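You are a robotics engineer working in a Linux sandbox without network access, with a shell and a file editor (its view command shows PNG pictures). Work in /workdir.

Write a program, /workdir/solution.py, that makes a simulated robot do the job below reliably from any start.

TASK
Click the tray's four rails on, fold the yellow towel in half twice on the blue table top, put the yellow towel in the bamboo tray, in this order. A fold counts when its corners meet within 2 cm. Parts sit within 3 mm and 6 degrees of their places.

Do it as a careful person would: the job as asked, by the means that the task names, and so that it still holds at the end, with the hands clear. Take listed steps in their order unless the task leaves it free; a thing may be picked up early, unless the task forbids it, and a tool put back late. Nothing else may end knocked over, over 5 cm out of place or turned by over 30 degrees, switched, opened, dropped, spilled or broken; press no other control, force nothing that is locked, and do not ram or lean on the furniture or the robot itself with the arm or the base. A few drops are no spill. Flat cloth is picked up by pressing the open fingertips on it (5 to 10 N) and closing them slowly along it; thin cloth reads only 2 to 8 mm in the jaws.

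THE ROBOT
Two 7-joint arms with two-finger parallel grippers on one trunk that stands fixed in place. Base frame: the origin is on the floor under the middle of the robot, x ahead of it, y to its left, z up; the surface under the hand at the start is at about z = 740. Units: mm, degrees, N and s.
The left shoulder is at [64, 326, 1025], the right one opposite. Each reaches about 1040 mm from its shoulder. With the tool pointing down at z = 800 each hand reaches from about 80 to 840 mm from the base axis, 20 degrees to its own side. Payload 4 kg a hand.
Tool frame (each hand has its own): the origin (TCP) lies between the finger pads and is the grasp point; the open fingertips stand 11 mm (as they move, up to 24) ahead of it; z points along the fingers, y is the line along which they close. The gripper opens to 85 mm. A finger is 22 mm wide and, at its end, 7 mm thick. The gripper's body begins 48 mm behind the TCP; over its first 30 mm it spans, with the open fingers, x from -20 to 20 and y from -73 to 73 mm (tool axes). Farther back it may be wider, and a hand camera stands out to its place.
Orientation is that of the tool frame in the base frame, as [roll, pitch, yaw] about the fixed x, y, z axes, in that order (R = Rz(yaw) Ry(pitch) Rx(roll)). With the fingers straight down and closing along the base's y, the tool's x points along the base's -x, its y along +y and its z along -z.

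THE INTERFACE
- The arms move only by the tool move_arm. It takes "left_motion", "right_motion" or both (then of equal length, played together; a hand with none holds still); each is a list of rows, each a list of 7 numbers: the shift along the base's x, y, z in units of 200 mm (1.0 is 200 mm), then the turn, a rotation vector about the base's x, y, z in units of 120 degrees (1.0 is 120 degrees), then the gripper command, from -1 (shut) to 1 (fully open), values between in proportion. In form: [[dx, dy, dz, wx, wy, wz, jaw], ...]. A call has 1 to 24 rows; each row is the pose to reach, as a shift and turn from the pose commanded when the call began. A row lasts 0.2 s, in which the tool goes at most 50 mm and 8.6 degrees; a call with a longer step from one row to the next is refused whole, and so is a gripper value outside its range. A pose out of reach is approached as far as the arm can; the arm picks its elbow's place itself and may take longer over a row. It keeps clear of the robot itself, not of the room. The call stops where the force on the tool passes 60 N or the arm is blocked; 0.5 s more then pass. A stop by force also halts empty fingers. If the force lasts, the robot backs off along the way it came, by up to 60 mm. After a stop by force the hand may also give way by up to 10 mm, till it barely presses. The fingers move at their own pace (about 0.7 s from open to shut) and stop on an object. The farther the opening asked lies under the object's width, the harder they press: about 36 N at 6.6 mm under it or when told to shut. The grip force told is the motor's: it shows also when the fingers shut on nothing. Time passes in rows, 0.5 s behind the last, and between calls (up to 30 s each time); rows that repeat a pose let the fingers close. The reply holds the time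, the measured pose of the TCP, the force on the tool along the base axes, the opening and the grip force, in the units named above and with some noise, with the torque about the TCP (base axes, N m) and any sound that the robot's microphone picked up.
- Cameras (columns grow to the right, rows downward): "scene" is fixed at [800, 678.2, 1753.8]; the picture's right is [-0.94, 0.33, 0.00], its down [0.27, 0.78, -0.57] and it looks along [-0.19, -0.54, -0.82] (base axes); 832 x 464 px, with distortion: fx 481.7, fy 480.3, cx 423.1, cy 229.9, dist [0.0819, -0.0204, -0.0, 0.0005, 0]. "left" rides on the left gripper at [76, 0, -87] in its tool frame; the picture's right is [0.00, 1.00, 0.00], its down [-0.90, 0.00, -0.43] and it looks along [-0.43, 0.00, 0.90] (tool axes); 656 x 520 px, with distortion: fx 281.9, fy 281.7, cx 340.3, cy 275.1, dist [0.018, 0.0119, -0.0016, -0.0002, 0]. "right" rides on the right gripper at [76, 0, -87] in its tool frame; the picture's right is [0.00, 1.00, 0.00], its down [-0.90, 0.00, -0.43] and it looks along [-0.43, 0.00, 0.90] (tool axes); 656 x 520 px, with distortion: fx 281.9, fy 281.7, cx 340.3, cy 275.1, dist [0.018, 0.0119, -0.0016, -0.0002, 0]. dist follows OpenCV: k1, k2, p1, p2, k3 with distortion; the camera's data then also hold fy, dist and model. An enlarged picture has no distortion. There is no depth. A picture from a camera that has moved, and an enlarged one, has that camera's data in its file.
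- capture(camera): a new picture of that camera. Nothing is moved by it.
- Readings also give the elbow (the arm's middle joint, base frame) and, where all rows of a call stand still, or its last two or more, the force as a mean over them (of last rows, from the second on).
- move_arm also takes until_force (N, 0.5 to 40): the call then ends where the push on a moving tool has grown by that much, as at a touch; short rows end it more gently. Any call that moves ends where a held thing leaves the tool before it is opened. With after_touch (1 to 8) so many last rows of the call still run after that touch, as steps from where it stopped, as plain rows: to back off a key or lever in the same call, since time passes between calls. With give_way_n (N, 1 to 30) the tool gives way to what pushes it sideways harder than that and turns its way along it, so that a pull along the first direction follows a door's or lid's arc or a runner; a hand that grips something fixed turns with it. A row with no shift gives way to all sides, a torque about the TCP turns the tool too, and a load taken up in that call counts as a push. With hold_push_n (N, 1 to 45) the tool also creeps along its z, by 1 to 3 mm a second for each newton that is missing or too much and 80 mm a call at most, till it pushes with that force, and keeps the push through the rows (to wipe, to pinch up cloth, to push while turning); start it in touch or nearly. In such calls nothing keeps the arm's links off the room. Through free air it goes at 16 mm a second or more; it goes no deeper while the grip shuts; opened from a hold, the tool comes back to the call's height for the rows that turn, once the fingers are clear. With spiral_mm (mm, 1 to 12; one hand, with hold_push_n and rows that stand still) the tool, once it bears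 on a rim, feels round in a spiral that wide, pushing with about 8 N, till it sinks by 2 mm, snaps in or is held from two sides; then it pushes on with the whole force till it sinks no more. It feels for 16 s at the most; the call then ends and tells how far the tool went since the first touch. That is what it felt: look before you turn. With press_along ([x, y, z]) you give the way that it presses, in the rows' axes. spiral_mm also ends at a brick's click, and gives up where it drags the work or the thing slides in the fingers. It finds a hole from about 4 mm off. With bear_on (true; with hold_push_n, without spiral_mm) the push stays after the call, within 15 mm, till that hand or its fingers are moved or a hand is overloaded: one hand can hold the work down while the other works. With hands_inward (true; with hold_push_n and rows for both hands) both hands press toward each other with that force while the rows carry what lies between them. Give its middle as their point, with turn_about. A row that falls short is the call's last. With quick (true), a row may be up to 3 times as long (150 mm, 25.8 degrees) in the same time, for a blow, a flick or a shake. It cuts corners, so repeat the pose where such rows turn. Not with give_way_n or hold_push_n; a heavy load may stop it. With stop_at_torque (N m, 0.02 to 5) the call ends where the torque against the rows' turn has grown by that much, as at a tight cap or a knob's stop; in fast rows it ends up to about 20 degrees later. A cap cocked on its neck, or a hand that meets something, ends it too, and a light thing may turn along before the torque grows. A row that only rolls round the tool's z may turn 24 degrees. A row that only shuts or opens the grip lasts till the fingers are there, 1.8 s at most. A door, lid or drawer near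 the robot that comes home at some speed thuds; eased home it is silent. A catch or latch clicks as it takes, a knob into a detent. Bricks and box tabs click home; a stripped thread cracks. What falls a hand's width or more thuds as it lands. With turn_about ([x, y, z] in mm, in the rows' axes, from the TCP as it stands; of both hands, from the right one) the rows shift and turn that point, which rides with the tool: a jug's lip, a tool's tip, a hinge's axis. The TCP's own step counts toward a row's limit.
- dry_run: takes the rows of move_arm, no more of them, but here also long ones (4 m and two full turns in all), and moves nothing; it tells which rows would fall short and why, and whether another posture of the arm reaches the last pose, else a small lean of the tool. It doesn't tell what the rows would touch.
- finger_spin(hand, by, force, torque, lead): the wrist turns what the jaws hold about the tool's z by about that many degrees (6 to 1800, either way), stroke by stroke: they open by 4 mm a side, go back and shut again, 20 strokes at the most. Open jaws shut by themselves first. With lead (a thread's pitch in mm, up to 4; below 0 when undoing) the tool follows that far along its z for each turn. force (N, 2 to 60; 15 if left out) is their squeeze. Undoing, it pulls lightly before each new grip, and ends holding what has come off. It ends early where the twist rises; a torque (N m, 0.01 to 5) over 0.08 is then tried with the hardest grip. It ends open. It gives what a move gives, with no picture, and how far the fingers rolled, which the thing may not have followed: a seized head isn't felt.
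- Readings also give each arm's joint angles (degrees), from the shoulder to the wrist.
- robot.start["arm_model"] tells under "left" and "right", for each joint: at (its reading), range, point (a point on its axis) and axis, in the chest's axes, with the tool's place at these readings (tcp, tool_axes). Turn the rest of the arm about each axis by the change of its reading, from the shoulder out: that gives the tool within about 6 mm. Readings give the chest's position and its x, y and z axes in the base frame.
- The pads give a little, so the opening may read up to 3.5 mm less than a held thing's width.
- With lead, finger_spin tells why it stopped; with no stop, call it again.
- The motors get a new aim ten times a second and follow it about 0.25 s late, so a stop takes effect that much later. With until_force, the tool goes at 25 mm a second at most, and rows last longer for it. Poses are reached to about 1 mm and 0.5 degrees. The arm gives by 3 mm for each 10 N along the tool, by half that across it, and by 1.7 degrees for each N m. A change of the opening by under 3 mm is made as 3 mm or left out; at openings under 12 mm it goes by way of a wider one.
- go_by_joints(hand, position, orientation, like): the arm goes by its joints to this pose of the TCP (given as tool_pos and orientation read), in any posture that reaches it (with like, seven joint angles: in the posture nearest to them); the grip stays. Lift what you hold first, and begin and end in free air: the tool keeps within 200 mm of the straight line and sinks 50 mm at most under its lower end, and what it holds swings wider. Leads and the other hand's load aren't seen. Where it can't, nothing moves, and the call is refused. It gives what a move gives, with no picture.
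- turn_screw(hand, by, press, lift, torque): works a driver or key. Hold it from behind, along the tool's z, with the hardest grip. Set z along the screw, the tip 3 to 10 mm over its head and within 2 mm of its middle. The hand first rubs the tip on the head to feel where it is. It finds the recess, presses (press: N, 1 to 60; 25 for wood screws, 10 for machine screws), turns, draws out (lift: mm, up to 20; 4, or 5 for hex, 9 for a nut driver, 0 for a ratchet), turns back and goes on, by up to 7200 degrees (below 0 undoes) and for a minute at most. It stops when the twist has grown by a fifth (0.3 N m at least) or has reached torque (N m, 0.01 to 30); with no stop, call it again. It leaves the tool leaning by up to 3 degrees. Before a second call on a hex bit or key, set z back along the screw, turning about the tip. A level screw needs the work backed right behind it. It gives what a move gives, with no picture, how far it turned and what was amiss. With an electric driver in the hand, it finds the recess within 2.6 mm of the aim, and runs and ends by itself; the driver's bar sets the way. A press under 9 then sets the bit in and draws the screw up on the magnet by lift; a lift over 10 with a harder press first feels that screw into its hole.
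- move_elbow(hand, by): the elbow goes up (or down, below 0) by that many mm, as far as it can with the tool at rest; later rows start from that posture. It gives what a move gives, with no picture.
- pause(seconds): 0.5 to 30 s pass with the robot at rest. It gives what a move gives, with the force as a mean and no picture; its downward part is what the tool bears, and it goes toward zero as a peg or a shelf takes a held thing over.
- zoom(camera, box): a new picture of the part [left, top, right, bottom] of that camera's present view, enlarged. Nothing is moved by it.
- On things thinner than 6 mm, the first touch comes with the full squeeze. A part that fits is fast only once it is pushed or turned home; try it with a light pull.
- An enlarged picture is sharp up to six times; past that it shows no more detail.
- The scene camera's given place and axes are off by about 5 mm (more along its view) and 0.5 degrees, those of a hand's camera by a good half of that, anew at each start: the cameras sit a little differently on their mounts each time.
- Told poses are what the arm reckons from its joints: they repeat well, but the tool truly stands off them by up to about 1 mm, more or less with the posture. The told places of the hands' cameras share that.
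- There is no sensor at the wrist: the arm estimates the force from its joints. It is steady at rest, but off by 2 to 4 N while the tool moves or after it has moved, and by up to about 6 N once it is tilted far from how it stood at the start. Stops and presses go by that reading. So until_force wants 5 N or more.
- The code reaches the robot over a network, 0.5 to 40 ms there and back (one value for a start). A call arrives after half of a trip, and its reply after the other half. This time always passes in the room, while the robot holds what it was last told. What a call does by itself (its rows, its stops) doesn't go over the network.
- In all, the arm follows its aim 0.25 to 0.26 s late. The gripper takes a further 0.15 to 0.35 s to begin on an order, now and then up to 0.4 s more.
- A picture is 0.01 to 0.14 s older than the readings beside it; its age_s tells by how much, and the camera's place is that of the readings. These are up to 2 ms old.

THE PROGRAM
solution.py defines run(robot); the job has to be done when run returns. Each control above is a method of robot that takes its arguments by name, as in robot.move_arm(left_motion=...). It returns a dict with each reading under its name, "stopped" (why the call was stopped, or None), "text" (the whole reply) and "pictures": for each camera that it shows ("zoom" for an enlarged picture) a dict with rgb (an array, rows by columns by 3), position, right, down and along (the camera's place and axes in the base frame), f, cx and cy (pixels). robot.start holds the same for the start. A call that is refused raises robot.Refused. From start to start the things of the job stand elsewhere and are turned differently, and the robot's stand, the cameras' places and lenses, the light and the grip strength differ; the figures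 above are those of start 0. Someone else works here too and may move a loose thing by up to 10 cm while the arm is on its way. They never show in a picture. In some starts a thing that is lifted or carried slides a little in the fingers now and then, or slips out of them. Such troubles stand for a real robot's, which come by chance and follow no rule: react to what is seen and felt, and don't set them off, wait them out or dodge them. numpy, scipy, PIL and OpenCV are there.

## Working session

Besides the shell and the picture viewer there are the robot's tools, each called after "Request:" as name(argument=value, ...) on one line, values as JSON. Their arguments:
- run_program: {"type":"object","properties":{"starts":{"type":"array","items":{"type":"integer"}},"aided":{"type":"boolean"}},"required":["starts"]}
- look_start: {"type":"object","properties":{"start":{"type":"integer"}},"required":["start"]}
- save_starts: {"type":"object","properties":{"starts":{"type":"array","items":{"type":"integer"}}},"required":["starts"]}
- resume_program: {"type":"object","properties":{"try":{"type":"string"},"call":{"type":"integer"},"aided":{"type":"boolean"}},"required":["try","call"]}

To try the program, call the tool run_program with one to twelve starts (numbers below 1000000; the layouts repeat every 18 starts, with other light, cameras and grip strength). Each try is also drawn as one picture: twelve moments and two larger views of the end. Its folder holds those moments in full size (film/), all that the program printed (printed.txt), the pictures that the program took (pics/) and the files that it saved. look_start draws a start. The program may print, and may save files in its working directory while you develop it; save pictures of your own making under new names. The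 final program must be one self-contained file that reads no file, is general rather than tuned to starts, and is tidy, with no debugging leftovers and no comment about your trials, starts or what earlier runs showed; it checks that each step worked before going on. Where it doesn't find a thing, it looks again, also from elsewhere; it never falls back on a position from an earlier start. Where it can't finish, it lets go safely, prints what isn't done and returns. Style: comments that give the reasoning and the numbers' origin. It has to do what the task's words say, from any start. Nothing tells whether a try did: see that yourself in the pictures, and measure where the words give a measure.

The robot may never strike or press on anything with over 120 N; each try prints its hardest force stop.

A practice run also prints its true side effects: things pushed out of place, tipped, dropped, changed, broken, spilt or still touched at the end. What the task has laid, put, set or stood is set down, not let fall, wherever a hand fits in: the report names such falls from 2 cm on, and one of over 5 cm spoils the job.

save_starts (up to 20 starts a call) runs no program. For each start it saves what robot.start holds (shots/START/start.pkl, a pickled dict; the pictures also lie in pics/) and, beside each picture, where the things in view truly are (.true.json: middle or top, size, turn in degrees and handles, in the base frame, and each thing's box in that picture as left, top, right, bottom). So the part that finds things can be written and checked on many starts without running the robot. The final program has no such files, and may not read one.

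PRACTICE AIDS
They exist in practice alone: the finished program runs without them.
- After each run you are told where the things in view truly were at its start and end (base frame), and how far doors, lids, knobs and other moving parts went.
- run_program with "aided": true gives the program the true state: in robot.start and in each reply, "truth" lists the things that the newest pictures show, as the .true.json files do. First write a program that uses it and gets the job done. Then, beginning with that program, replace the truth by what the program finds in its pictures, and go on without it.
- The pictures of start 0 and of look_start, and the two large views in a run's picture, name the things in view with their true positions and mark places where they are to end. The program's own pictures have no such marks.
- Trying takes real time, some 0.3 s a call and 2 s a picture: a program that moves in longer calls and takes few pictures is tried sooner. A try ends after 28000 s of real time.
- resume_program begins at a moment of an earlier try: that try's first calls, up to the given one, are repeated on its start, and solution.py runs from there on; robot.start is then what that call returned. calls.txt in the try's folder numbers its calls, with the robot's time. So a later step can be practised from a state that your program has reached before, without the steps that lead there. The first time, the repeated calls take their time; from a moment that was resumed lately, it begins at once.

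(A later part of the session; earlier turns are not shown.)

```bash
cd /workdir; cat dev/railwork.py; cat dev/dbg.py; cat dev/m1.py
```

```text
# ---------------------------------------------------------------- handling the tray

BAR_AHEAD = 12.0        # an upright rail's bar is held this far ahead of the TCP: the pads cover it
SEATED_Z = RIM_Z + BAR_HEIGHT[UPRIGHT] + BAR_AHEAD      # the TCP's height on a rail that is home
CARRY_Z = 865.0         # clear of the crumpled towel, which stands 70 high


def update_tray(bench, *views):
    """Measure the tray afresh, and search round its old place if someone has moved it.
    Its sides keep their numbers."""
    tray, _ = fit_tray(views, bench.tray, bench.filled)
    if tray is None:
        rough = search_tray(views[0], bench.tray[:2], 160)
        if rough is None:
            return False
        rough[2] = bench.tray[2] + wrap(rough[2] - bench.tray[2], 180)
        tray, _ = fit_tray(views, rough, bench.filled)
    if tray is not None:
        bench.tray = tray
    return tray is not None


def locate_tray(bench):
    """Look for the tray where it was, then over the whole top. Returns the picture that showed it."""
    for shift in (None, (-50, -280), (60, -330), (-60, -60), (-120, -400)):
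        if shift:
            rough = search_tray(bench.look_at("right", bench.table + shift, 540), bench.table + shift, 330)
            if rough is None:
                continue
            if bench.tray is not None:
                rough[2] = bench.tray[2] + wrap(rough[2] - bench.tray[2], 180)
            bench.tray = rough
        if bench.tray is not None:
            view = bench.look_at("right", bench.tray[:2], 430)
            if update_tray(bench, view):
                return view
    raise Stuck("the tray was not found")


def calibrate_on_tray(bench):
    """The pins take a rail only within 1.5 mm, and the camera's told place is off by 3. Seen from
    three headings the tray must stay put, which gives the camera's true place."""
    for _ in range(3):
        locate_tray(bench)
        bearing = outward("right", bench.tray)
        views = [bench.look_at("right", bench.tray[:2], 300, bearing + turn) for turn in (120, 0, -120)]
        tray, mount = fit_tray(views, bench.tray, bench.filled, np.zeros(6))
        if tray is not None:
            bench.tray, bench.mount["right"] = tray, mount
            return
    raise Stuck("the tray could not be measured")


def drag_tray(bench, goal):
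    """Slide the tray to that pose by the middle of one side, and see where it came to stand."""
    for _ in range(3):
        start = bench.tray.copy()
        if dist(start[:2], goal[:2]) < 12 and abs(goal[2] - start[2]) < 5:
            return
        stages = [start + (goal - start) * t for t in np.linspace(0, 1, 7)]
        # The side that stays nearest the shoulder is the surest to be in reach all the way.
        k = min(range(4), key=lambda k: max(dist(slot(t, k)[0], (420, -326)) for t in stages))
        z = SEATED_Z - 2 if k in bench.filled else FLOOR_Z + TIP + 4
        middle, out, _ = slot(stages[3], k)
        heading = heading_near("right", middle, angle(across(out)), 180) - stages[3][2]
        path = [pose(at(slot(t, k)[0], z), heading + t[2], opening=0) for t in stages]
        bench.move(right=changed(path[0], at(path[0], CARRY_Z), opening=40))
        if not take_hold(bench, "right", changed(path[0], opening=40)):
            locate_tray(bench)
            continue
        try:
            bench.move(right=path[1:], step=12, turn=4)
        finally:
            bench.grip("right", 40)
            bench.lift("right", CARRY_Z)
        locate_tray(bench)
    if dist(bench.tray[:2], goal[:2]) > 25 or abs(goal[2] - bench.tray[2]) > 12:
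        raise Mishap("the tray did not follow the hand")


def take_hold(bench, hand, q):
    """Come down on a rail or the tray's rim, feeling for the last stretch, and shut the jaws on it."""
    bench.move(**{hand: changed(q, shift=-30 * axes(q)[:, 2])})
    # The fingertips may meet the tray's floor or the table a little early, but nothing higher.
    if not bench.move(**{hand: q}, step=5, until_force=12) or bench.q[hand][2] < q[2] + 11:
        bench.grip(hand, 0)
        if holds_bar(bench, hand):
            return True
        bench.grip(hand, q[6])
    bench.lift(hand, CARRY_Z)
    return False


def holds_bar(bench, hand):
    return bench.q[hand][6] < 5 and 10 < bench.width(hand) < 22     # 13 to 15, or 19 over its edges


# ---------------------------------------------------------------- clicking the rails on

def can_reach(hand, xy):
    return in_reach(hand, pose(at(xy, CARRY_Z), 0))


def rail_ends(rail):
    return rail.middle[:2] + np.outer([1, -1], way(rail.heading)) * rail.length / 2


def hand_for(rail):
    """Only the right hand reaches the tray, and it needs the rail upright; the left can turn one over to it."""
    return "right" if rail.roll == UPRIGHT else "left"


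def measure_rail(bench, hand, rough):
    """Look at a rail from the side and from above. That tells how it lies and, after a fall, how high."""
    heading = heading_near(hand, rough.middle, rough.heading, 180)
    side = across(way(heading))
    side *= np.sign(side @ ([480, 100 * SIDE[hand]] - rough.middle[:2]))
    views = [bench.look_at(hand, rough.middle[:2] + s * side, 320, heading) for s in (180, 0)][::-1]
    close = find_rails(views[0], bench, rough.middle[:2], 60, 1)
    if not close:
        return None
    rail = close[0][0]
    round_it = grid(rail.middle, rail.heading, (rail.length / 2 + 15, 32), TABLE_Z, 8.0)[:, [0, -1]]
    alone = ((views[0].sample(round_it, views[0].red) < 0.15) | (bench.inside(round_it) < 12)).mean() > 0.95
    rail = fit_rail([(v, rail_evidence(v, bench)) for v in views], rail, TABLE_Z if alone else TABLE_Z + 70)
    if alone and hand == "left":        # it lies on the top, so a wrong height is the camera's error
        error = (TABLE_Z - foot_of(rail)) / views[0].R[2, 2]
        bench.mount[hand][2] += error
        rail = rail._replace(middle=rail.middle + error * views[0].R[2])
    if alone or foot_of(rail) < TABLE_Z + 6:
        rail = rail._replace(middle=at(rail.middle, TABLE_Z + BAR_HEIGHT[rail.roll]), pitch=0.0)
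    return rail


def loose_rails(bench, skip):
    """Rough places of loose rails: those in the overview, then those that show from elsewhere."""
    def ranked(views):
        found = [f for v in views for f in find_rails(v, bench, v.place[:2] - [60, 0], 450, 4 - len(bench.filled))]
        # One that fell on the tray is in the way. Lying ones come next: they leave room to move the others.
        found.sort(key=lambda f: (f[1] < 0.3, dist(f[0].middle[:2], bench.tray[:2]) > 190,
                                  f[0].roll != LYING, f[0].middle[1]))
        return [rail for rail, _ in found]

    first = ranked(bench.overview)
    yield from first[skip:] + first[:skip]
    for hand, shift in (("left", (90, 200)), ("right", (90, -200)), ("left", (-170, 50)), ("right", (-120, -380))):
        yield from ranked([bench.look_at(hand, bench.table + shift, 480)])


def spot_rail(bench, skip):
    """A loose rail and the hand that is to take it, which has measured it."""
    for rough in loose_rails(bench, skip):
        hand = hand_for(rough)
        if not can_reach(hand, rough.middle):
            hand = min(HANDS, key=lambda h: dist(rough.middle, SHOULDER[h]))
        rail = measure_rail(bench, hand, rough)
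        if rail and hand_for(rail) != hand and can_reach(OTHER[hand], rail.middle):
            hand = OTHER[hand]
            rail = measure_rail(bench, hand, rail)
        if rail:
            return hand, rail
    raise Mishap("no loose rail was found")


def pick_rail(bench, hand, rail, along, lean=(0.0, 0.0)):
    """Take the rail that far from its middle along its heading and lift it. Returns the grasp."""
    point = rail.middle + along * axis_of(rail)
    lean = lean + np.clip(rail.pitch, -25, 25) * way(rail.heading)
    q = reaching(hand, point, heading_near(hand, rail.middle, rail.heading, 180), lean, 34)
    # A rail that lies flat is taken with the fingertips 2 mm over the table.
    q[:3] = point - axes(q)[:, 2] * (BAR_AHEAD if rail.roll == UPRIGHT else TIP + 2 - BAR_HEIGHT[rail.roll])
    bench.move(**{hand: changed(q, shift=-90 * axes(q)[:, 2])})
    if not take_hold(bench, hand, q):
        raise Mishap("the jaws missed the rail")
    q = bench.q[hand].copy()
    bench.lift(hand, CARRY_Z)
    return q


def free_place(bench, hand):
    """Middle and heading for a rail on the open top, where both hands reach it."""
    cell = 5.0
    level = grid((520, 0), 0, (300, 450), TABLE_Z, cell)
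    votes = sum(v.sample(level, 2.0 * v.blue - v.seen) for v in bench.overview)
    room = ndimage.distance_transform_edt((votes > 0) & (bench.inside(level) > 20)) * cell
    spots = np.array([p for p in level[::3, ::3, :2].reshape(-1, 2)
                      if p[0] > 330 and all(dist(p, SHOULDER[h][:2]) < 670 for h in HANDS)])
    places = []
    for heading in range(0, 180, 15):
        line = spots[:, None] + np.linspace(-LONG / 2, LONG / 2, 15)[:, None] * way(heading)
        clear = ndimage.map_coordinates(room, np.moveaxis(line - level[0, 0, :2], 2, 0) / cell, order=1).min(1)
        # 55 mm all round is room enough; beyond that the shorter way is better.
        merit = np.minimum(clear, 55) - 0.01 * np.linalg.norm(spots - bench.q[hand][:2], axis=1)
        places.append((merit.max(), heading, spots[merit.argmax()]))
    _, heading, spot = max(places)
    return spot, heading_near(hand, spot, heading, 180)


def set_down(bench, hand, along=0.0):
    """Put the held rail, whose middle lies that far toward the camera, on a free part of the top."""
    spot, heading = free_place(bench, hand)
    q = pose(at(spot - along * way(heading), CARRY_Z), heading, opening=0)
    bench.lift(hand, CARRY_Z)
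    bench.move(**{hand: q})
    bench.move(**{hand: changed(q, at(q, 800))})
    bench.move(**{hand: changed(q, at(q, 752))}, step=5, until_force=6)
    bench.grip(hand, 36)
    bench.lift(hand, CARRY_Z)


def move_rail(bench, hand, rail, shift):
    """Move a rail into the open: from the top's edge, from on top of something, or toward the other hand.
    shift moves the grasp along it."""
    ends = rail_ends(rail)
    inner = 1.0 if bench.inside(ends[0]) > bench.inside(ends[1]) else -1.0
    along = np.clip(shift + inner * (rail.length / 2 - 60) * (bench.inside(ends).min() < 12),
                    35 - rail.length / 2, rail.length / 2 - 35)     # between the posts
    point, side = rail.middle[:2] + along * way(rail.heading), across(way(rail.heading))
    # Things stand 6 cm beyond the edge, and the knuckles are as wide: the hand leans away from them.
    side *= np.sign(bench.inside(point - side) - bench.inside(point + side))
    grasp = pick_rail(bench, hand, rail, along, 15 * side * (bench.inside(point) < 30))
    set_down(bench, hand, -along * way(rail.heading) @ way(grasp[3]))


def hand_over(bench, rail):
    """The left hand takes the rail and passes it to the right one. Each leans 45 degrees toward the
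    other, so the rail comes a quarter turn nearer to upright."""
    grasp = pick_rail(bench, "left", rail, -30.0)      # between the middle and a short rail's post
    place = np.array([max(bench.table[0] - 120, 480.0), bench.table[1] + 30, CARRY_Z + 15])
    turned = abs(wrap(grasp[3] - rail.heading)) > 90
    giver = pose(place, -180.0 * turned, (0, -45), 0)
    giver[:3] += [-30, 0, 0] - axes(giver)[:, 2] * (grasp[2] - rail.middle[2])
    taker = pose(place, 0, (0, 45), 40)
    taker[:3] += [12, 0, 0] - axes(taker)[:, 2] * BAR_AHEAD
    ready = changed(taker, shift=-90 * axes(taker)[:, 2])
    bench.move(left=giver, right=ready)
    bench.move(right=taker, step=25)
    bench.grip("right", 0)
    if not holds_bar(bench, "right"):
        bench.grip("right", 40)
        bench.move(right=ready)
        raise Mishap("the right hand missed the rail")
    bench.grip("left", 40)
    bench.move(left=changed(bench.q["left"], shift=-90 * axes(giver)[:, 2]))


def rail_in_hand(view, q, length):
    """How far toward the camera the held rail's middle lies from the TCP, from where its end shows."""
    evidence = (2 * rail_coloured(view) - 1) * view.seen
    shifts = np.arange(-40.0, 106.0 - length / 2, 0.25)     # the picture ends 107 ahead of the TCP
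    rails = [Rail(q[:3] + at(s * way(q[3]), -BAR_AHEAD), q[3], length, UPRIGHT) for s in shifts]
    merits = [(evidence[window] * cover).sum() for window, cover in (rail_mask(view, r) for r in rails)]
    k = int(np.argmax(ndimage.gaussian_filter1d(merits, 2.0)))
    if not 4 < k < len(shifts) - 4 or rail_score(view, evidence, rails[k])[1] < -0.1:
        raise Mishap("the rail does not sit right in the hand")
    return shifts[k] + 1.2      # its rounded end makes it look that much shorter


def seat_rail(bench, length):
    """Press the rail that the right hand holds onto the pins of a free side, until it clicks."""
    sides = [k for k in range(4) if k not in bench.filled and slot(bench.tray, k)[2] == length]
    if not sides:
        raise Mishap("the rail's length was misjudged")
    k = max(sides, key=lambda k: dist(slot(bench.tray, k)[0], SHOULDER["right"][:2]))
    for attempt in range(4):
        middle, out, _ = slot(bench.tray, k)
        heading = heading_near("right", middle, angle(across(out)), 180)
        # The whole tray only fits in the picture crosswise. From the last pose, the held rail's end
        # shows against the tray's light floor.
        looks = [(heading, 30, 1000)]
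        if length == LONG:
            looks = [(heading_near("right", middle, heading + 90, 180), 30, 1000), (heading, 100, 970)]
        views, before = [], bench.tray
        for turn, back, z in looks:
            bench.move(right=pose(at(before[:2] - back * way(turn), z), turn, opening=0), left=aside("left"))
            views.append(bench.look("right"))
        if not update_tray(bench, *views):
            raise Mishap("the tray is not where it was")
        if dist(before[:2], bench.tray[:2]) > 25:
            continue
        shift = rail_in_hand(views[-1], bench.q["right"], length)
        middle, out, _ = slot(bench.tray, k)
        heading += wrap(angle(across(out)) - heading, 180)
        # The posts meet the pins' tips 10 mm above home.
        home = pose(at(middle - shift * way(heading), SEATED_Z), heading, opening=0)
        bench.move(right=[changed(home, shift=(0, 0, z)) for z in (60, 28)])
        clicks = bench.clicks
        if bench.move(right=changed(home, shift=(0, 0, -12)), step=3, until_force=8):
            feel = {"spiral_mm": 3} if attempt else {}
            bench.move(right=bench.q["right"], rest=8, hold_push_n=30 + 3 * attempt, **feel)
        if bench.clicks > clicks:
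            bench.filled.add(k)
            bench.grip("right", 40)
            bench.lift("right", CARRY_Z)
            return
        bench.lift("right", CARRY_Z)
    raise Mishap("the rail did not click home")


def empty_hands(bench):
    """After a mishap, a rail that a hand still holds goes back on the table."""
    for hand in sorted(HANDS, key=lambda h: holds_bar(bench, h)):
        if holds_bar(bench, hand):
            bench.move(**{OTHER[hand]: aside(OTHER[hand])})
            set_down(bench, hand)
        elif bench.q[hand][6] < 5 or bench.q[hand][2] < CARRY_Z - 5:
            bench.grip(hand, 40)
            bench.lift(hand, CARRY_Z + 40)


def check_rails(bench):
    """Strike off each side whose rail does not show in its place."""
    view = locate_tray(bench)
    evidence = (2 * rail_coloured(view) - 1) * view.seen
    bench.filled = {k for k in bench.filled if rail_score(view, evidence, seated_rail(bench.tray, k))[1] > 0.45}


def bring_tray_in_reach(bench):
    sides = [slot(bench.tray, k)[0] for k in range(4) if k not in bench.filled]
    beyond = max(dist(m, SHOULDER["right"][:2]) for m in sides) - 690
    if beyond > 0:
        if bench.tray_home is None:
            bench.tray_home = bench.tray.copy()
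        drag_tray(bench, bench.tray - [*(beyond + 25) * way(outward("right", bench.tray)), 0])
    return beyond > 0


def click_rails_on(bench):
    calibrate_on_tray(bench)
    mishaps = 0     # in a row; what fails again is tried with another grasp, then with another rail
    for _ in range(32):
        try:
            empty_hands(bench)
            if len(bench.filled) == 4:
                check_rails(bench)
            if len(bench.filled) == 4:
                return
            if not update_tray(bench, bench.look_over()[1]):
                locate_tray(bench)
            if bring_tray_in_reach(bench):
                continue
            hand, rail = spot_rail(bench, mishaps // 5)
            if (mishaps > 1 or hand != hand_for(rail) or foot_of(rail) > TABLE_Z + 1
                    or bench.inside(rail_ends(rail)).min() < 12):
                move_rail(bench, hand, rail, (0, 0, 35, -35, 0)[mishaps % 5])
            elif hand == "left":
                hand_over(bench, rail)
            else:       # a little toward the camera, so that even a long rail's end is in the picture
                pick_rail(bench, hand, rail, 14 * way(heading_near(hand, rail.middle, rail.heading, 180) - rail.heading)[0])
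            if holds_bar(bench, "right") and rail.roll != OVERTURNED:
                seat_rail(bench, rail.length)
            mishaps = 0
        except Mishap as mishap:
            print("Trying again, because", mishap)
            mishaps += 1
    raise Stuck("not all rails went on")


def survey(bench):
    for hand in HANDS:
        bench.reset_posture(hand, viewing(hand, (560.0, 280.0 * SIDE[hand], TABLE_Z), 0, 560))
    bench.move(**{h: changed(bench.q[h], opening=85) for h in HANDS})
    bench.table = find_table([bench.look(hand) for hand in HANDS])


# ---- development only
import time as _time, pickle as _pickle, json as _json, functools as _ft, traceback as _tb
_LOG = open('log.txt', 'w'); _B=[None]; _N=[0]; _TRUTH=[[]]
def log(*a):
    with np.printoptions(precision=1, suppress=True, linewidth=250, floatmode='maxprec'):
        t=_B[0].reply['time_s'] if _B[0] is not None and hasattr(_B[0],'reply') else 0
        print(f'[{_N[0]} {t:.0f}s]',*[_fmt(x) for x in a], file=_LOG, flush=True)
def _fmt(x):
    if isinstance(x,(float,np.floating)): return f'{x:.2f}' if abs(x)<10 else f'{x:.1f}'
    if isinstance(x,(tuple,list)): return '('+' '.join(str(_fmt(y)) for y in x)+')'
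    if isinstance(x,np.ndarray) and x.size>24: return f'<{x.shape}>'
    if isinstance(x,(View,Bench)): return ''
    return x
print_=print
def print(*a,**k):
    if 'file' not in k: log('PRINT',*a)
    print_(*a,**k)
def truth(name,r=None):
    return [t for t in (_TRUTH[0] if r is None else r.get('truth', [])) if name in t['name'] and 'centre' in t]
class _Robot:
    def __init__(s,r): s.r=r; s.start=r.start; s.Refused=r.Refused
    def __getattr__(s,n):
        f=getattr(s.r,n)
        def g(**k):
            _N[0]+=1; r=f(**k)
            if n in('capture','zoom'): _TRUTH[0]=r.get('truth',[])
            elif n!='dry_run':
                st=r.get('stopped')
                print_(_N[0],n,round(r['time_s']),*[np.round(r[h+k]).astype(int).tolist() for h in HANDS for k in('_tool_pos','_joint angles','_elbow')],file=_J,flush=True)
                if n=='go_by_joints' and _N[0]>2: log('  reset',k['hand'])
                if (st and 'as much as was asked' not in st) or r.get('heard'): log('  STOP' if st else '  heard',(st or '').replace('; the commanded pose is now the measured one','')[:200],r.get('heard'))
                if 'out of reach' in r['text']: log('  REACH',[l for l in r['text'].split('\n') if 'out of reach' in l or 'joint angles' in l],_B[0].q)
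            return r
        return g
_init=Bench.__init__
def _i(self,robot): _B[0]=self; _init(self,_Robot(robot))
Bench.__init__=_i
def trace(*names,after=None):
    for n in names:
        def mk(n,f):
            def g(*a,**k):
                if after is None: log('>',n,*a[1:])
                r=f(*a,**k)
                if after is not None: log('<',n,r,*after(r,*a))
                return r
            return g
        globals()[n]=mk(n,globals()[n])
def brief(A,h,tag=''):
    log('  ',tag,h,A.q[h],'w',A.width(h),'F',np.array(A.reply[h+'_ft_force']))
def joints(A): log('    joints',np.round(A.reply['left_joint angles']),np.round(A.reply['right_joint angles']))
def _near(name,p):
    T=truth(name)
    if not T: return None
    t=min(T,key=lambda t:dist(t['centre'][:2],p[:2])); return (np.array(t['centre']),t['yaw'],t['tilt'])
trace('move_rail','hand_over','seat_rail','drag_tray','set_down')
trace('measure_rail',after=lambda r,b,h,g:[h,'true',r and _near('rail',r.middle)])
trace('calibrate_on_tray',after=lambda r,b:[b.tray,b.mount['right'],'table',b.table])
trace('rail_in_hand',after=lambda r,v,q,l:['true',(lambda t:t and ((t[0][:2]-q[:2])@way(q[3]),(t[0][:2]-q[:2])@across(way(q[3])),q[2]-t[0][2],t[2]))(_near('rail',q)),'tray',_B[0].tray,_near('bamboo',q)])
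trace('check_rails',after=lambda r,b:[b.filled])
_J=open('joints.txt','w')
def zoom(bench,point,mm=120):
    p=bench.robot.capture(camera='scene')['pictures']['scene']
    R=np.array([p['right'],p['down'],p['along']]); c=R@(np.array(point,float)-p['position'])
    u,v=p['cx']+p['f']*c[0]/c[2],p['cy']+p['f']*c[1]/c[2]; r=mm*p['f']/c[2]
    return bench.robot.zoom(camera='scene',box=[int(u-r),int(v-r*.7),int(u+r),int(v+r*.7)])
def run(robot):
    bench = Bench(robot)
    try:
        survey(bench)
        click_rails_on(bench)
        log('RAILS DONE', [(t['centre'],t['tilt']) for t in truth('rail')])
        _pickle.dump({k:v for k,v in vars(bench).items() if k not in('robot','reply','overview')},open('state.pkl','wb'))
        bench.look_at('left',bench.table+[-40,40],450)
    except Exception as e:
        log('FAILED',_tb.format_exc())
```

```bash
cd /workdir; cat dev/ex.py; ls dev/old; cat dev/tray.py; ls runs; cat dev/off.py dev/ld.py dev/mont.py
```

```text
def pinch(A,h,xy,hd,span=50,top=775,push=7,n=10,strict=True):
    A.move(**{h:reaching(h,at(xy,top+80),hd,opening=span)})
    q=reaching(h,at(xy,top),hd,opening=span)
    A.move(**{h:q})
    A.move(**{h:changed(q,shift=(0,0,730-top))},step=5,until_force=6)
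    A.move(**{h:[changed(A.q[h],opening=w) for w in np.linspace(span-3,0,n)]},rest=2,hold_push_n=push); brief(A,h,'shut')
    if A.width(h)<0.8 and strict: raise Stuck('pinch')
def top(A,robot,h,xy,z=1050):
    A.move(**{h:reaching(h,at(xy,z),0)}); return tw(robot,'top',h)
def both(A,mid,dirn,gap,z,hl,hr,lean=15,**k):
    d=way(dirn)
    return dict(left=reaching('left',at(np.array(mid)+d*gap/2,z),hl,-lean*d,0),right=reaching('right',at(np.array(mid)-d*gap/2,z),hr,lean*d,0))
def path(A,steps,**k):
    A.move(left=[s['left'] for s in steps],right=[s['right'] for s in steps],**k); brief(A,'left'); brief(A,'right')
def zoom_at(robot,view,point,mm=120,cam='scene'):
    u,v=view.pixels(np.array(point,float)); r=mm*view.K[0,0]/dist(point,view.place)
    return robot.zoom(camera=cam,box=[int(u-r),int(v-r*.7),int(u+r),int(v+r*.7)])
def pinch2(A,G,H,span=50,top=765,push=7,n=10):
    hs=list(G)
    A.move(**{h:reaching(h,at(G[h],top+80),H[h],opening=span) for h in hs})
    q={h:reaching(h,at(G[h],top-10),H[h],opening=span) for h in hs}
    A.move(**q)
    for h in hs:
        A.move(**{h:changed(q[h],shift=(0,0,730-top))},step=5,until_force=6)
        A.move(**{h:[changed(A.q[h],opening=w) for w in np.linspace(span-3,0,n)]},rest=2,hold_push_n=push); brief(A,h,'shut')
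def unpinch(A,h,span=50,push=5,n=10):
    A.move(**{h:changed(A.q[h],shift=(0,0,-25))},step=5,until_force=5); brief(A,h,'touch')
    A.move(**{h:[changed(A.q[h],opening=w) for w in np.linspace(4,span,n)]},rest=2,hold_push_n=push); brief(A,h,'opened')
    A.move(**{h:changed(A.q[h],shift=(0,0,60))})
def taut(A,N=5):
    d=unit(A.q['left'][:3]-A.q['right'][:3])
    A.move(left=changed(A.q['left'],shift=20*d),right=changed(A.q['right'],shift=-20*d),step=1.5,until_force=N); brief(A,'left','taut'); brief(A,'right','taut')
    return dist(tip_of(A.q['left']),tip_of(A.q['right']))
def unpinch2(A,span=50,push=5,n=10):
    for h in HANDS: A.move(**{h:changed(A.q[h],shift=(0,0,-25))},step=5,until_force=5)
    A.move(**{h:[changed(A.q[h],opening=w) for w in np.linspace(4,span,n)] for h in HANDS},rest=2,hold_push_n=push); brief(A,'left','opened'); brief(A,'right','opened')
    A.move(**{h:changed(A.q[h],shift=(0,0,60)) for h in HANDS})
SPAN,INSET,ALONG=50,29,22
def pair(mid,dirn,gap,z,flip,opening=0):
    d=way(dirn); mid=np.array(mid,float)
    return dict(left=reaching('left',at(mid+d*gap/2,z),dirn+flip['left'],opening=opening),right=reaching('right',at(mid-d*gap/2,z),dirn+flip['right'],opening=opening))
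def grab(A,L,R,n,flip,push=7):
    e=unit(L-R); mid=(L+R)/2+INSET*n; gap=dist(L,R)-2*ALONG
    P=lambda z:pair(mid,angle(e),gap,z,flip,SPAN)
    A.move(**P(850)); brief(A,'left'); brief(A,'right'); joints(A)
    A.move(**P(750))
    A.move(left=A.q['left'],right=A.q['right'],rest=6,hold_push_n=push); brief(A,'left','down'); brief(A,'right','down')
    A.move(**{h:[changed(A.q[h],opening=w) for w in np.linspace(SPAN-3,0,10)] for h in HANDS},rest=2,hold_push_n=push); brief(A,'left','shut'); brief(A,'right','shut')
    return mid,angle(e),gap
def iron(A,hands,out,push=6,span=64):
    A.move(**{h:A.q[h] for h in hands},rest=8,hold_push_n=push)
    for h in hands: brief(A,h,'down')
    A.move(**{h:[changed(A.q[h],opening=w,shift=at(out,0)*(w-A.width(h))/2) for w in np.linspace(8,span,14)] for h in hands},rest=2,hold_push_n=push)
    for h in hands: brief(A,h,'opened')
    A.move(**{h:changed(A.q[h],shift=(0,0,70)) for h in hands})
def sfold(A,robot,held,free,D,xh,y,flip):
    c=tw(robot,'start'); L,R=c[held[0],:2].mean(0),c[held[1],:2].mean(0)
    if len(held)>2: R=held[2]
    n=across(unit(L-R))
    mid,dirn,gap=grab(A,L,R,n,flip); tw(robot,'pinched'); robot.capture(camera='left'); robot.capture(camera='right')
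    s=INSET+SPAN/2; Lh=D-s
    P=lambda x,z:pair([x,y],90,gap,z,flip)
    path(A,[pair(mid+n*100,dirn,gap,900,flip),pair([540,y],(dirn+90)/2,gap,740+Lh,flip),P(560,780+Lh)],step=25); tw(robot,'hang')
    g=taut(A); log(gap,g); gap=g-2
    path(A,[P(xh,770+Lh)],step=20); tw(robot,'taut'); robot.capture(camera='left')
    Rr=D/2-s
    path(A,[P(xh,740+Lh),P(xh-D/2+5,745+Rr+12)],step=15); c=tw(robot,'half'); robot.capture(camera='left'); robot.capture(camera='right')
    B=c[free[0],:2].mean(0); log('B',B)
    xc=B[0]-D/2; y=B[1]-ALONG-gap/2
    path(A,[P(xc+Rr*np.cos(a),747+Rr*np.sin(a)) for a in np.radians([75,60,45,30,15,3])],step=15); tw(robot,'down'); robot.capture(camera='left')
    iron(A,HANDS,np.array([1.,0]))
    A.move(right=pose([450,-280,1020],0))
    return top(A,robot,'left',[xh-D/4-20,y],950)
def gpinch(A,h,inner,out,span,pin=1.0,tilt=0,push=7,n=10,hd=None):
    """inner: where the inner finger's pad stands; out: toward the hem. tilt>0 lowers the outer finger."""
    inner=np.array(inner,float); out=np.array(out,float)
    hd=heading_near(h,inner,angle(across(out)),180) if hd is None else hd
    Q=lambda w,z: tip_pose(at(inner+out*(span/2-pin*(span-w)/2),z),hd,-tilt*out,w)
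    A.move(**{h:Q(span,820)}); A.move(**{h:Q(span,748)})
    A.move(**{h:A.q[h]},rest=6,hold_push_n=push); z=tip_of(A.q[h])[2]
    A.move(**{h:[Q(w,z) for w in np.linspace(span-3,0,n)]},rest=3,hold_push_n=push); brief(A,h,'shut')
def cycle(A,robot,S,h,inner,out,span,tag,**k):
    log('==',tag); out=np.array(out,float)
    gpinch(A,h,inner,out,span,**k); tw(robot,'pinched',h)
    q=A.q[h].copy()
    A.move(**{h:changed(q,shift=(*(-25*out),70))},step=15); brief(A,h,'up'); tw(robot,'up'); zoom_at(robot,S,q[:3],110)
    A.move(**{h:changed(q,shift=(0,0,6))},step=15)
    iron(A,[h],out,span=span+14); tw(robot,'after',h)
def pair(mid,dirn,gap,z,flip=dict(left=0,right=0),opening=0,lean=(0,0)):
    d=way(dirn); mid=np.array(mid,float); lean=np.array(lean,float)
    return dict(left=reaching('left',at(mid+d*gap/2,z),dirn+flip['left'],lean,opening),right=reaching('right',at(mid-d*gap/2,z),dirn+flip['right'],lean,opening))
def cgrab(A,L,R,span,push=7):
    mid=(L+R)/2; gap=dist(L,R); dirn=angle(L-R)
    P=lambda z:pair(mid,dirn,gap,z,opening=span)
    A.move(**P(860)); A.move(**P(750))
    A.move(left=A.q['left'],right=A.q['right'],rest=6,hold_push_n=push)
    A.move(**{h:[changed(A.q[h],opening=w) for w in np.linspace(span-4,0,int(span/5))] for h in HANDS},rest=2,hold_push_n=push); brief(A,'left','shut'); brief(A,'right','shut')
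    return mid,dirn,gap
def cfold(A,robot,S,L,R,span,D,xh,y):
    mid,dirn,gap=cgrab(A,L,R,span); tw(robot,'pinched'); robot.capture(camera='left')
    Lh=D/2-span/2
    P=lambda x,z,lean=0:pair([x,y],90,gap,z,lean=(lean,0))
    path(A,[pair(mid,dirn,gap,770+Lh)],step=20); tw(robot,'hang')
    path(A,[P(xh+15,760+Lh)],step=20); tw(robot,'hang2'); robot.capture(camera='left')
    path(A,[P(xh-Lh*.6,740+Lh*.4,20),P(xh-Lh-15,752,35)],step=15); tw(robot,'down'); robot.capture(camera='left')
    A.move(**{h:changed(A.q[h],opening=20) for h in HANDS})
    A.move(**{h:changed(A.q[h],shift=(-50,0,30)) for h in HANDS},step=15)
    A.move(**{h:changed(A.q[h],shift=(0,0,100)) for h in HANDS})
    A.move(right=pose([450,-280,1020],0))
    return top(A,robot,'left',[xh-D/4-20,y],950)
base0.py
dbg.py
e1.py
e10.py
e11.py
e12.py
e13.py
e14.py
e15.py
e16.py
e17.py
e18.py
e19.py
e2.py
e3.py
e4.py
e5.py
e6.py
e7.py
e8.py
e9.py
ex.py
lib.py
tray.py


# ---------------------------------------------------------------- seeing the tray

TRAY_HALF = np.array([150.0, 113.0])     # outer half length and half width
RIM = 14.0                               # width of the rim; the pins stand on its middle line
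RIM_Z, PIN_Z, FLOOR_Z = 766.0, 776.0, 748.0
LONG, SHORT = 210.0, 140.0               # the rails' lengths


def slot(tray, k):
    """Middle, outward direction and rail length of side k of the tray (x, y, heading of its length)."""
    out = way(tray[2] + 90.0 * k)
    return tray[:2] + out * (TRAY_HALF[k % 2] - RIM / 2), out, (SHORT, LONG)[k % 2]


def search_tray(view, middle, reach):
    """The rectangle within reach of middle that has bamboo inside and, on most sides, none outside."""
    cell, best = 3.0, (0.0, None)
    level = grid(middle, 0, (reach + 200, reach + 200), RIM_Z - 8, cell)
    # The towel counts half: it may lie in the tray, but folded once it is also just the tray's size.
    wood = view.sample(level, ramp(view.red, 0.15, 0.3) * (1 - ramp(view.yellow - view.red, 0.3, 0.45) / 2) * view.seen)
    blue = view.sample(level, view.blue)
    n = len(level)
    length, width = np.round(2 * TRAY_HALF / cell).astype(int)
    for heading in np.arange(0.0, 180.0, 2.0):
        turn = cv2.getRotationMatrix2D(((n - 1) / 2, (n - 1) / 2), -heading, 1.0)
        w, b = cv2.warpAffine(wood, turn, (n, n)), cv2.warpAffine(blue, turn, (n, n))
        # The neighbouring table is wood too: only blue all round tells the tray from it.
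        blue_within = cv2.blur(b, (width, length))
        ring = (cv2.blur(b, (width + 10, length + 10)) * (width + 10) * (length + 10)
                - blue_within * width * length) / (10 * (width + length + 10))
        score = (cv2.blur(w, (width, length)) - 4 * blue_within).clip(0) ** 2 * ring
        i, j = np.unravel_index(score.argmax(), score.shape)
        if score[i, j] > best[0]:
            u, v = (np.array([i, j]) - (n - 1) / 2) * cell
            best = (score[i, j], np.array([*(middle + u * way(heading) + v * across(way(heading))), heading]))
    return best[1] if best[0] > 0.2 else None


def tray_outline(view, tray, filled, span):
    """Pixels on the tray's outline against the blue top, each with its side and height."""
    found = []
    for k in range(4):
        _, out, length = slot(tray, k)
        base = tray[:2] + out * TRAY_HALF[k % 2]
        outside = (view.place[:2] - base) @ out
        if abs(outside) < 6:
            continue
        z = TABLE_Z if outside > 0 else RIM_Z       # from outside, the wall's foot is the outline
        t = np.arange(-TRAY_HALF[1 - k % 2] + 6, TRAY_HALF[1 - k % 2] - 5, 3.0)
        if k in filled and outside < 0:
            t = t[np.abs(t) > length / 2 + 4]
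        points = at(base, z) + t[:, None] * at(across(out), 0)
        normals = np.tile(at(out, 0), (len(t), 1))
        points = points + view.edges(points, normals, span)[:, None] * normals
        sides = points[:, None] + np.array([-2.5, 2.5])[None, :, None] * normals[:, None]
        red, yellow = view.sample(sides, view.red), view.sample(sides, view.yellow)
        bamboo = (yellow[:, 0] - red[:, 0] > -0.03) & (yellow[:, 0] - red[:, 0] < 0.35)
        good = view.shows(sides).all(1) & (red[:, 0] - red[:, 1] > 0.17) & bamboo
        found += [(*uv, k, z) for uv in view.pixels(points[good])]
    return np.array(found).reshape(-1, 4)


def fit_tray(views, tray, filled, mount=None):
    """Refine the tray's pose on its outline. Given a mount and views from several headings, the
    camera's mounting error is solved with it. The pose is None if too little of the outline fits."""
    x = np.concatenate([tray, [0.0], [] if mount is None else mount])
    for span in (12.0, 5.0, 2.5):
        outlines = [tray_outline(v, x[:3], filled, span) for v in views]
        if sum(map(len, outlines)) < 20:
            return None, mount

        def misses(x):
            parts = []
            for view, o in zip(views, outlines):
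                if mount is not None:
                    view.correct(x[4:])
                side = o[:, 2].astype(int)
                p = view.on_level(o[:, :2], o[:, 3])[:, :2] - x[:2]
                parts.append((p * way(x[2] + 90.0 * side).T).sum(1) - TRAY_HALF[side % 2] - x[3])
            # x[3] takes up the blur of the edge; the mount is told to about 3 mm and 0.3 degrees.
            parts.append(x[3:] / np.array([0.3, 3, 3, 3, 0.3, 0.3, 0.3])[:len(x) - 3])
            return np.concatenate(parts)

        x = least_squares(misses, x, loss="soft_l1", f_scale=0.3).x
    side = np.concatenate([o[:, 2] for o in outlines]) % 2
    close = np.abs(misses(x)[:len(side)]) < 1.2
    if close.mean() < 0.7 or min((close & (side == a)).sum() for a in (0, 1)) < 10:
        return None, mount
    return x[:3], (None if mount is None else x[4:])
002_start0
003_start0
004_start0
005_start12
005_start16
006_start0
007_start0
008_start0
009_start0
010_start0
011_start0
012_start0
013_start0
014_start0
015_start0
016_start0
017_start0
018_start0
019_start0
020_start0
021_start0
022_start0
023_start1
023_start2
023_start3
023_start4
023_start5
023_start6
024_start22
024_start25
024_start26
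024_start27
024_start28
024_start29
024_start30
024_start31
024_start32
024_start33
024_start34
024_start35
025_start18
025_start20
025_start24
025_start25
025_start27
025_start28
025_start30
025_start31
025_start34
025_start35
026_start18
027_start34
028_start18
028_start20
028_start24
028_start25
028_start27
028_start28
028_start30
028_start31
028_start34
028_start35
029_start19
029_start21
029_start22
029_start23
029_start25
029_start26
029_start28
029_start29
029_start30
029_start31
029_start32
029_start33
import json,glob,os,sys,pickle
import cv2,numpy as np
np.set_printoptions(precision=1,suppress=True,linewidth=200)
def loadpic(png):
    d=json.load(open(png[:-4]+'.json')); d['rgb']=cv2.imread(png)[...,::-1].copy(); return d
def show(name,ims,cols=3):
    ims=[(im if im.ndim==3 else np.dstack([im]*3)) for im in ims]
    ims=[(im*255 if im.dtype==bool else im).astype(np.uint8) for im in ims]
    H=max(i.shape[0] for i in ims); W=max(i.shape[1] for i in ims)
    ims=[np.pad(i,((0,H-i.shape[0]),(0,W-i.shape[1]),(0,0))) for i in ims]
    cols=min(cols,len(ims))
    ims+= [np.zeros((H,W,3),np.uint8)]*(-len(ims)%cols)
    cv2.imwrite('/workdir/pics/'+name+'.png',np.vstack([np.hstack(ims[i:i+cols]) for i in range(0,len(ims),cols)])[...,::-1])
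import sys; sys.path.insert(0,'/workdir/dev')
from off import *
for _f in ('lib','tray','rails','towel'):
    if os.path.exists(f'/workdir/dev/{_f}.py'): exec(compile(open(f'/workdir/dev/{_f}.py').read(),_f,'exec'))
def truths(s):
    T={}
    for c in ('scene','left','right'):
        for t in json.load(open(f'/workdir/shots/{s}/pics/000_{c}.true.json'))['things']:
            T[(t['name'],tuple(t.get('centre',t.get('top'))))]=t
    return list(T.values())
import sys,cv2,numpy as np,os
# usage: mont.py out cols width files...
out=sys.argv[1]; cols=int(sys.argv[2]); W=int(sys.argv[3]); fs=sys.argv[4:]
ims=[]
for f in fs:
    im=cv2.imread(f); h=int(im.shape[0]*W/im.shape[1]); im=cv2.resize(im,(W,h),interpolation=cv2.INTER_AREA if W<im.shape[1] else cv2.INTER_CUBIC)
    cv2.putText(im,os.path.basename(f)[:-4],(4,14),0,0.45,(0,0,255),1); ims.append(im)
rows=[]
for i in range(0,len(ims),cols):
    r=ims[i:i+cols]; H=max(x.shape[0] for x in r)
    r=[np.pad(x,((0,H-x.shape[0]),(0,0),(0,0))) for x in r]+[np.zeros((H,W,3),np.uint8)]*(cols-len(r))
    rows.append(np.hstack(r))
cv2.imwrite(out,np.vstack(rows))
```

View /workdir/start0/pics/000_scene.png

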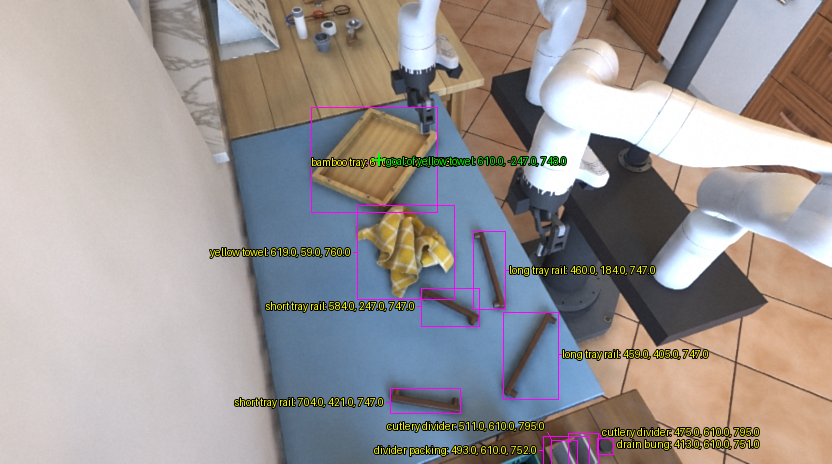

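```bash
cd /workdir; F=""; for s in 19 21 22 23 25 26 28 29 30 31 32 33; do F="$F $(ls runs/029_start$s/pics/*_left.png | tail -1)"; done; python3 dev/mont.py pics/m.png 4 480 $F; echo $F; cat dev/old/e19.py; cat dev/old/dbg.py | head -40
```

```text
runs/029_start19/pics/174_left.png runs/029_start21/pics/186_left.png runs/029_start22/pics/190_left.png runs/029_start23/pics/156_left.png runs/029_start25/pics/201_left.png runs/029_start26/pics/189_left.png runs/029_start28/pics/323_left.png runs/029_start29/pics/174_left.png runs/029_start30/pics/197_left.png runs/029_start31/pics/207_left.png runs/029_start32/pics/160_left.png runs/029_start33/pics/230_left.png
def run(robot):
    A = Arms(robot); D={}
    def cap(h,tag):
        r=robot.capture(camera=h); D[tag]=dict(pic=r['pictures'][h],truth=r['truth'],q=A.q[h].copy()); return r
    for h in HANDS: A.reset_posture(h,viewing(h,[560,280*SIDE[h],740],0,580))
    R={}
    for h in HANDS:
        r=cap(h,'survey_'+h)
        for t in truth(r,'tray rail')+truth(r,'bamboo'): R[tuple(t['centre'])]=t
    for i,t in enumerate(R.values()):
        c=np.array(t['centre'])
        if 'bamboo' in t['name']:
            A.move(right=viewing('right',c,0,430)); cap('right','tray_top')
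            for k,hd in enumerate((120,0,-120)):
                A.move(right=viewing('right',c,outward('right',c)+hd,300)); cap('right',f'tray_{k}')
            A.move(right=pose([400,-400,1050],0))
        else:
            hd=heading_near('left',c,t['yaw']+(90 if 'long' in t['name'] else 0),180)
            A.move(left=viewing('left',c+[5,-7,0],hd+3,290)); cap('left',f'rail_{i}'); D[f'rail_{i}']['t']=t
    _pickle.dump(D,open('data.pkl','wb'))


# ---- development only
import time as _time, pickle as _pickle, json as _json
_LOG = open('log.txt', 'w')
def log(*a):
    with np.printoptions(precision=1, suppress=True, linewidth=200):
        print(*a, file=_LOG, flush=True)
def truth(r, name):
    return [t for t in r.get('truth', []) if name in t['name'] and 'centre' in t]
def tw(robot, tag='', cam='scene'):
    r = robot.capture(camera=cam)
    t = truth(r, 'towel')
    if not t: log(tag, 'towel unseen'); return None
    t = t[0]; c = np.array(t['own_corners'])
    log(tag, 'corners', c.tolist(), 'sides', np.linalg.norm(c - np.roll(c, 1, 0), axis=1).round(), 'open', t['lies_open'], 'top', t['top_z'])
    return c
def brief(A,h,tag=''):
    r=A.reply
    log('  ',tag,h,A.q[h],'w',A.width(h),'F',A.force(h),(r['stopped'] or '')[:60],{k:v for k,v in r.items() if 'heard' in k or 'reach' in k or 'felt' in k})

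_move=Arms.move
def _m(self,*a,**k):
    ok=_move(self,*a,**k)
    if 'out of reach' in self.reply['text']:
        log('REACH',[l for l in self.reply['text'].split('\n') if 'out of reach' in l or 'joint angles' in l])
        if STRICT: raise Stuck('reach')
    return ok
STRICT=True
Arms.move=_m
def joints(A): log('    joints',np.round(A.reply['left_joint angles']),np.round(A.reply['right_joint angles']))
```

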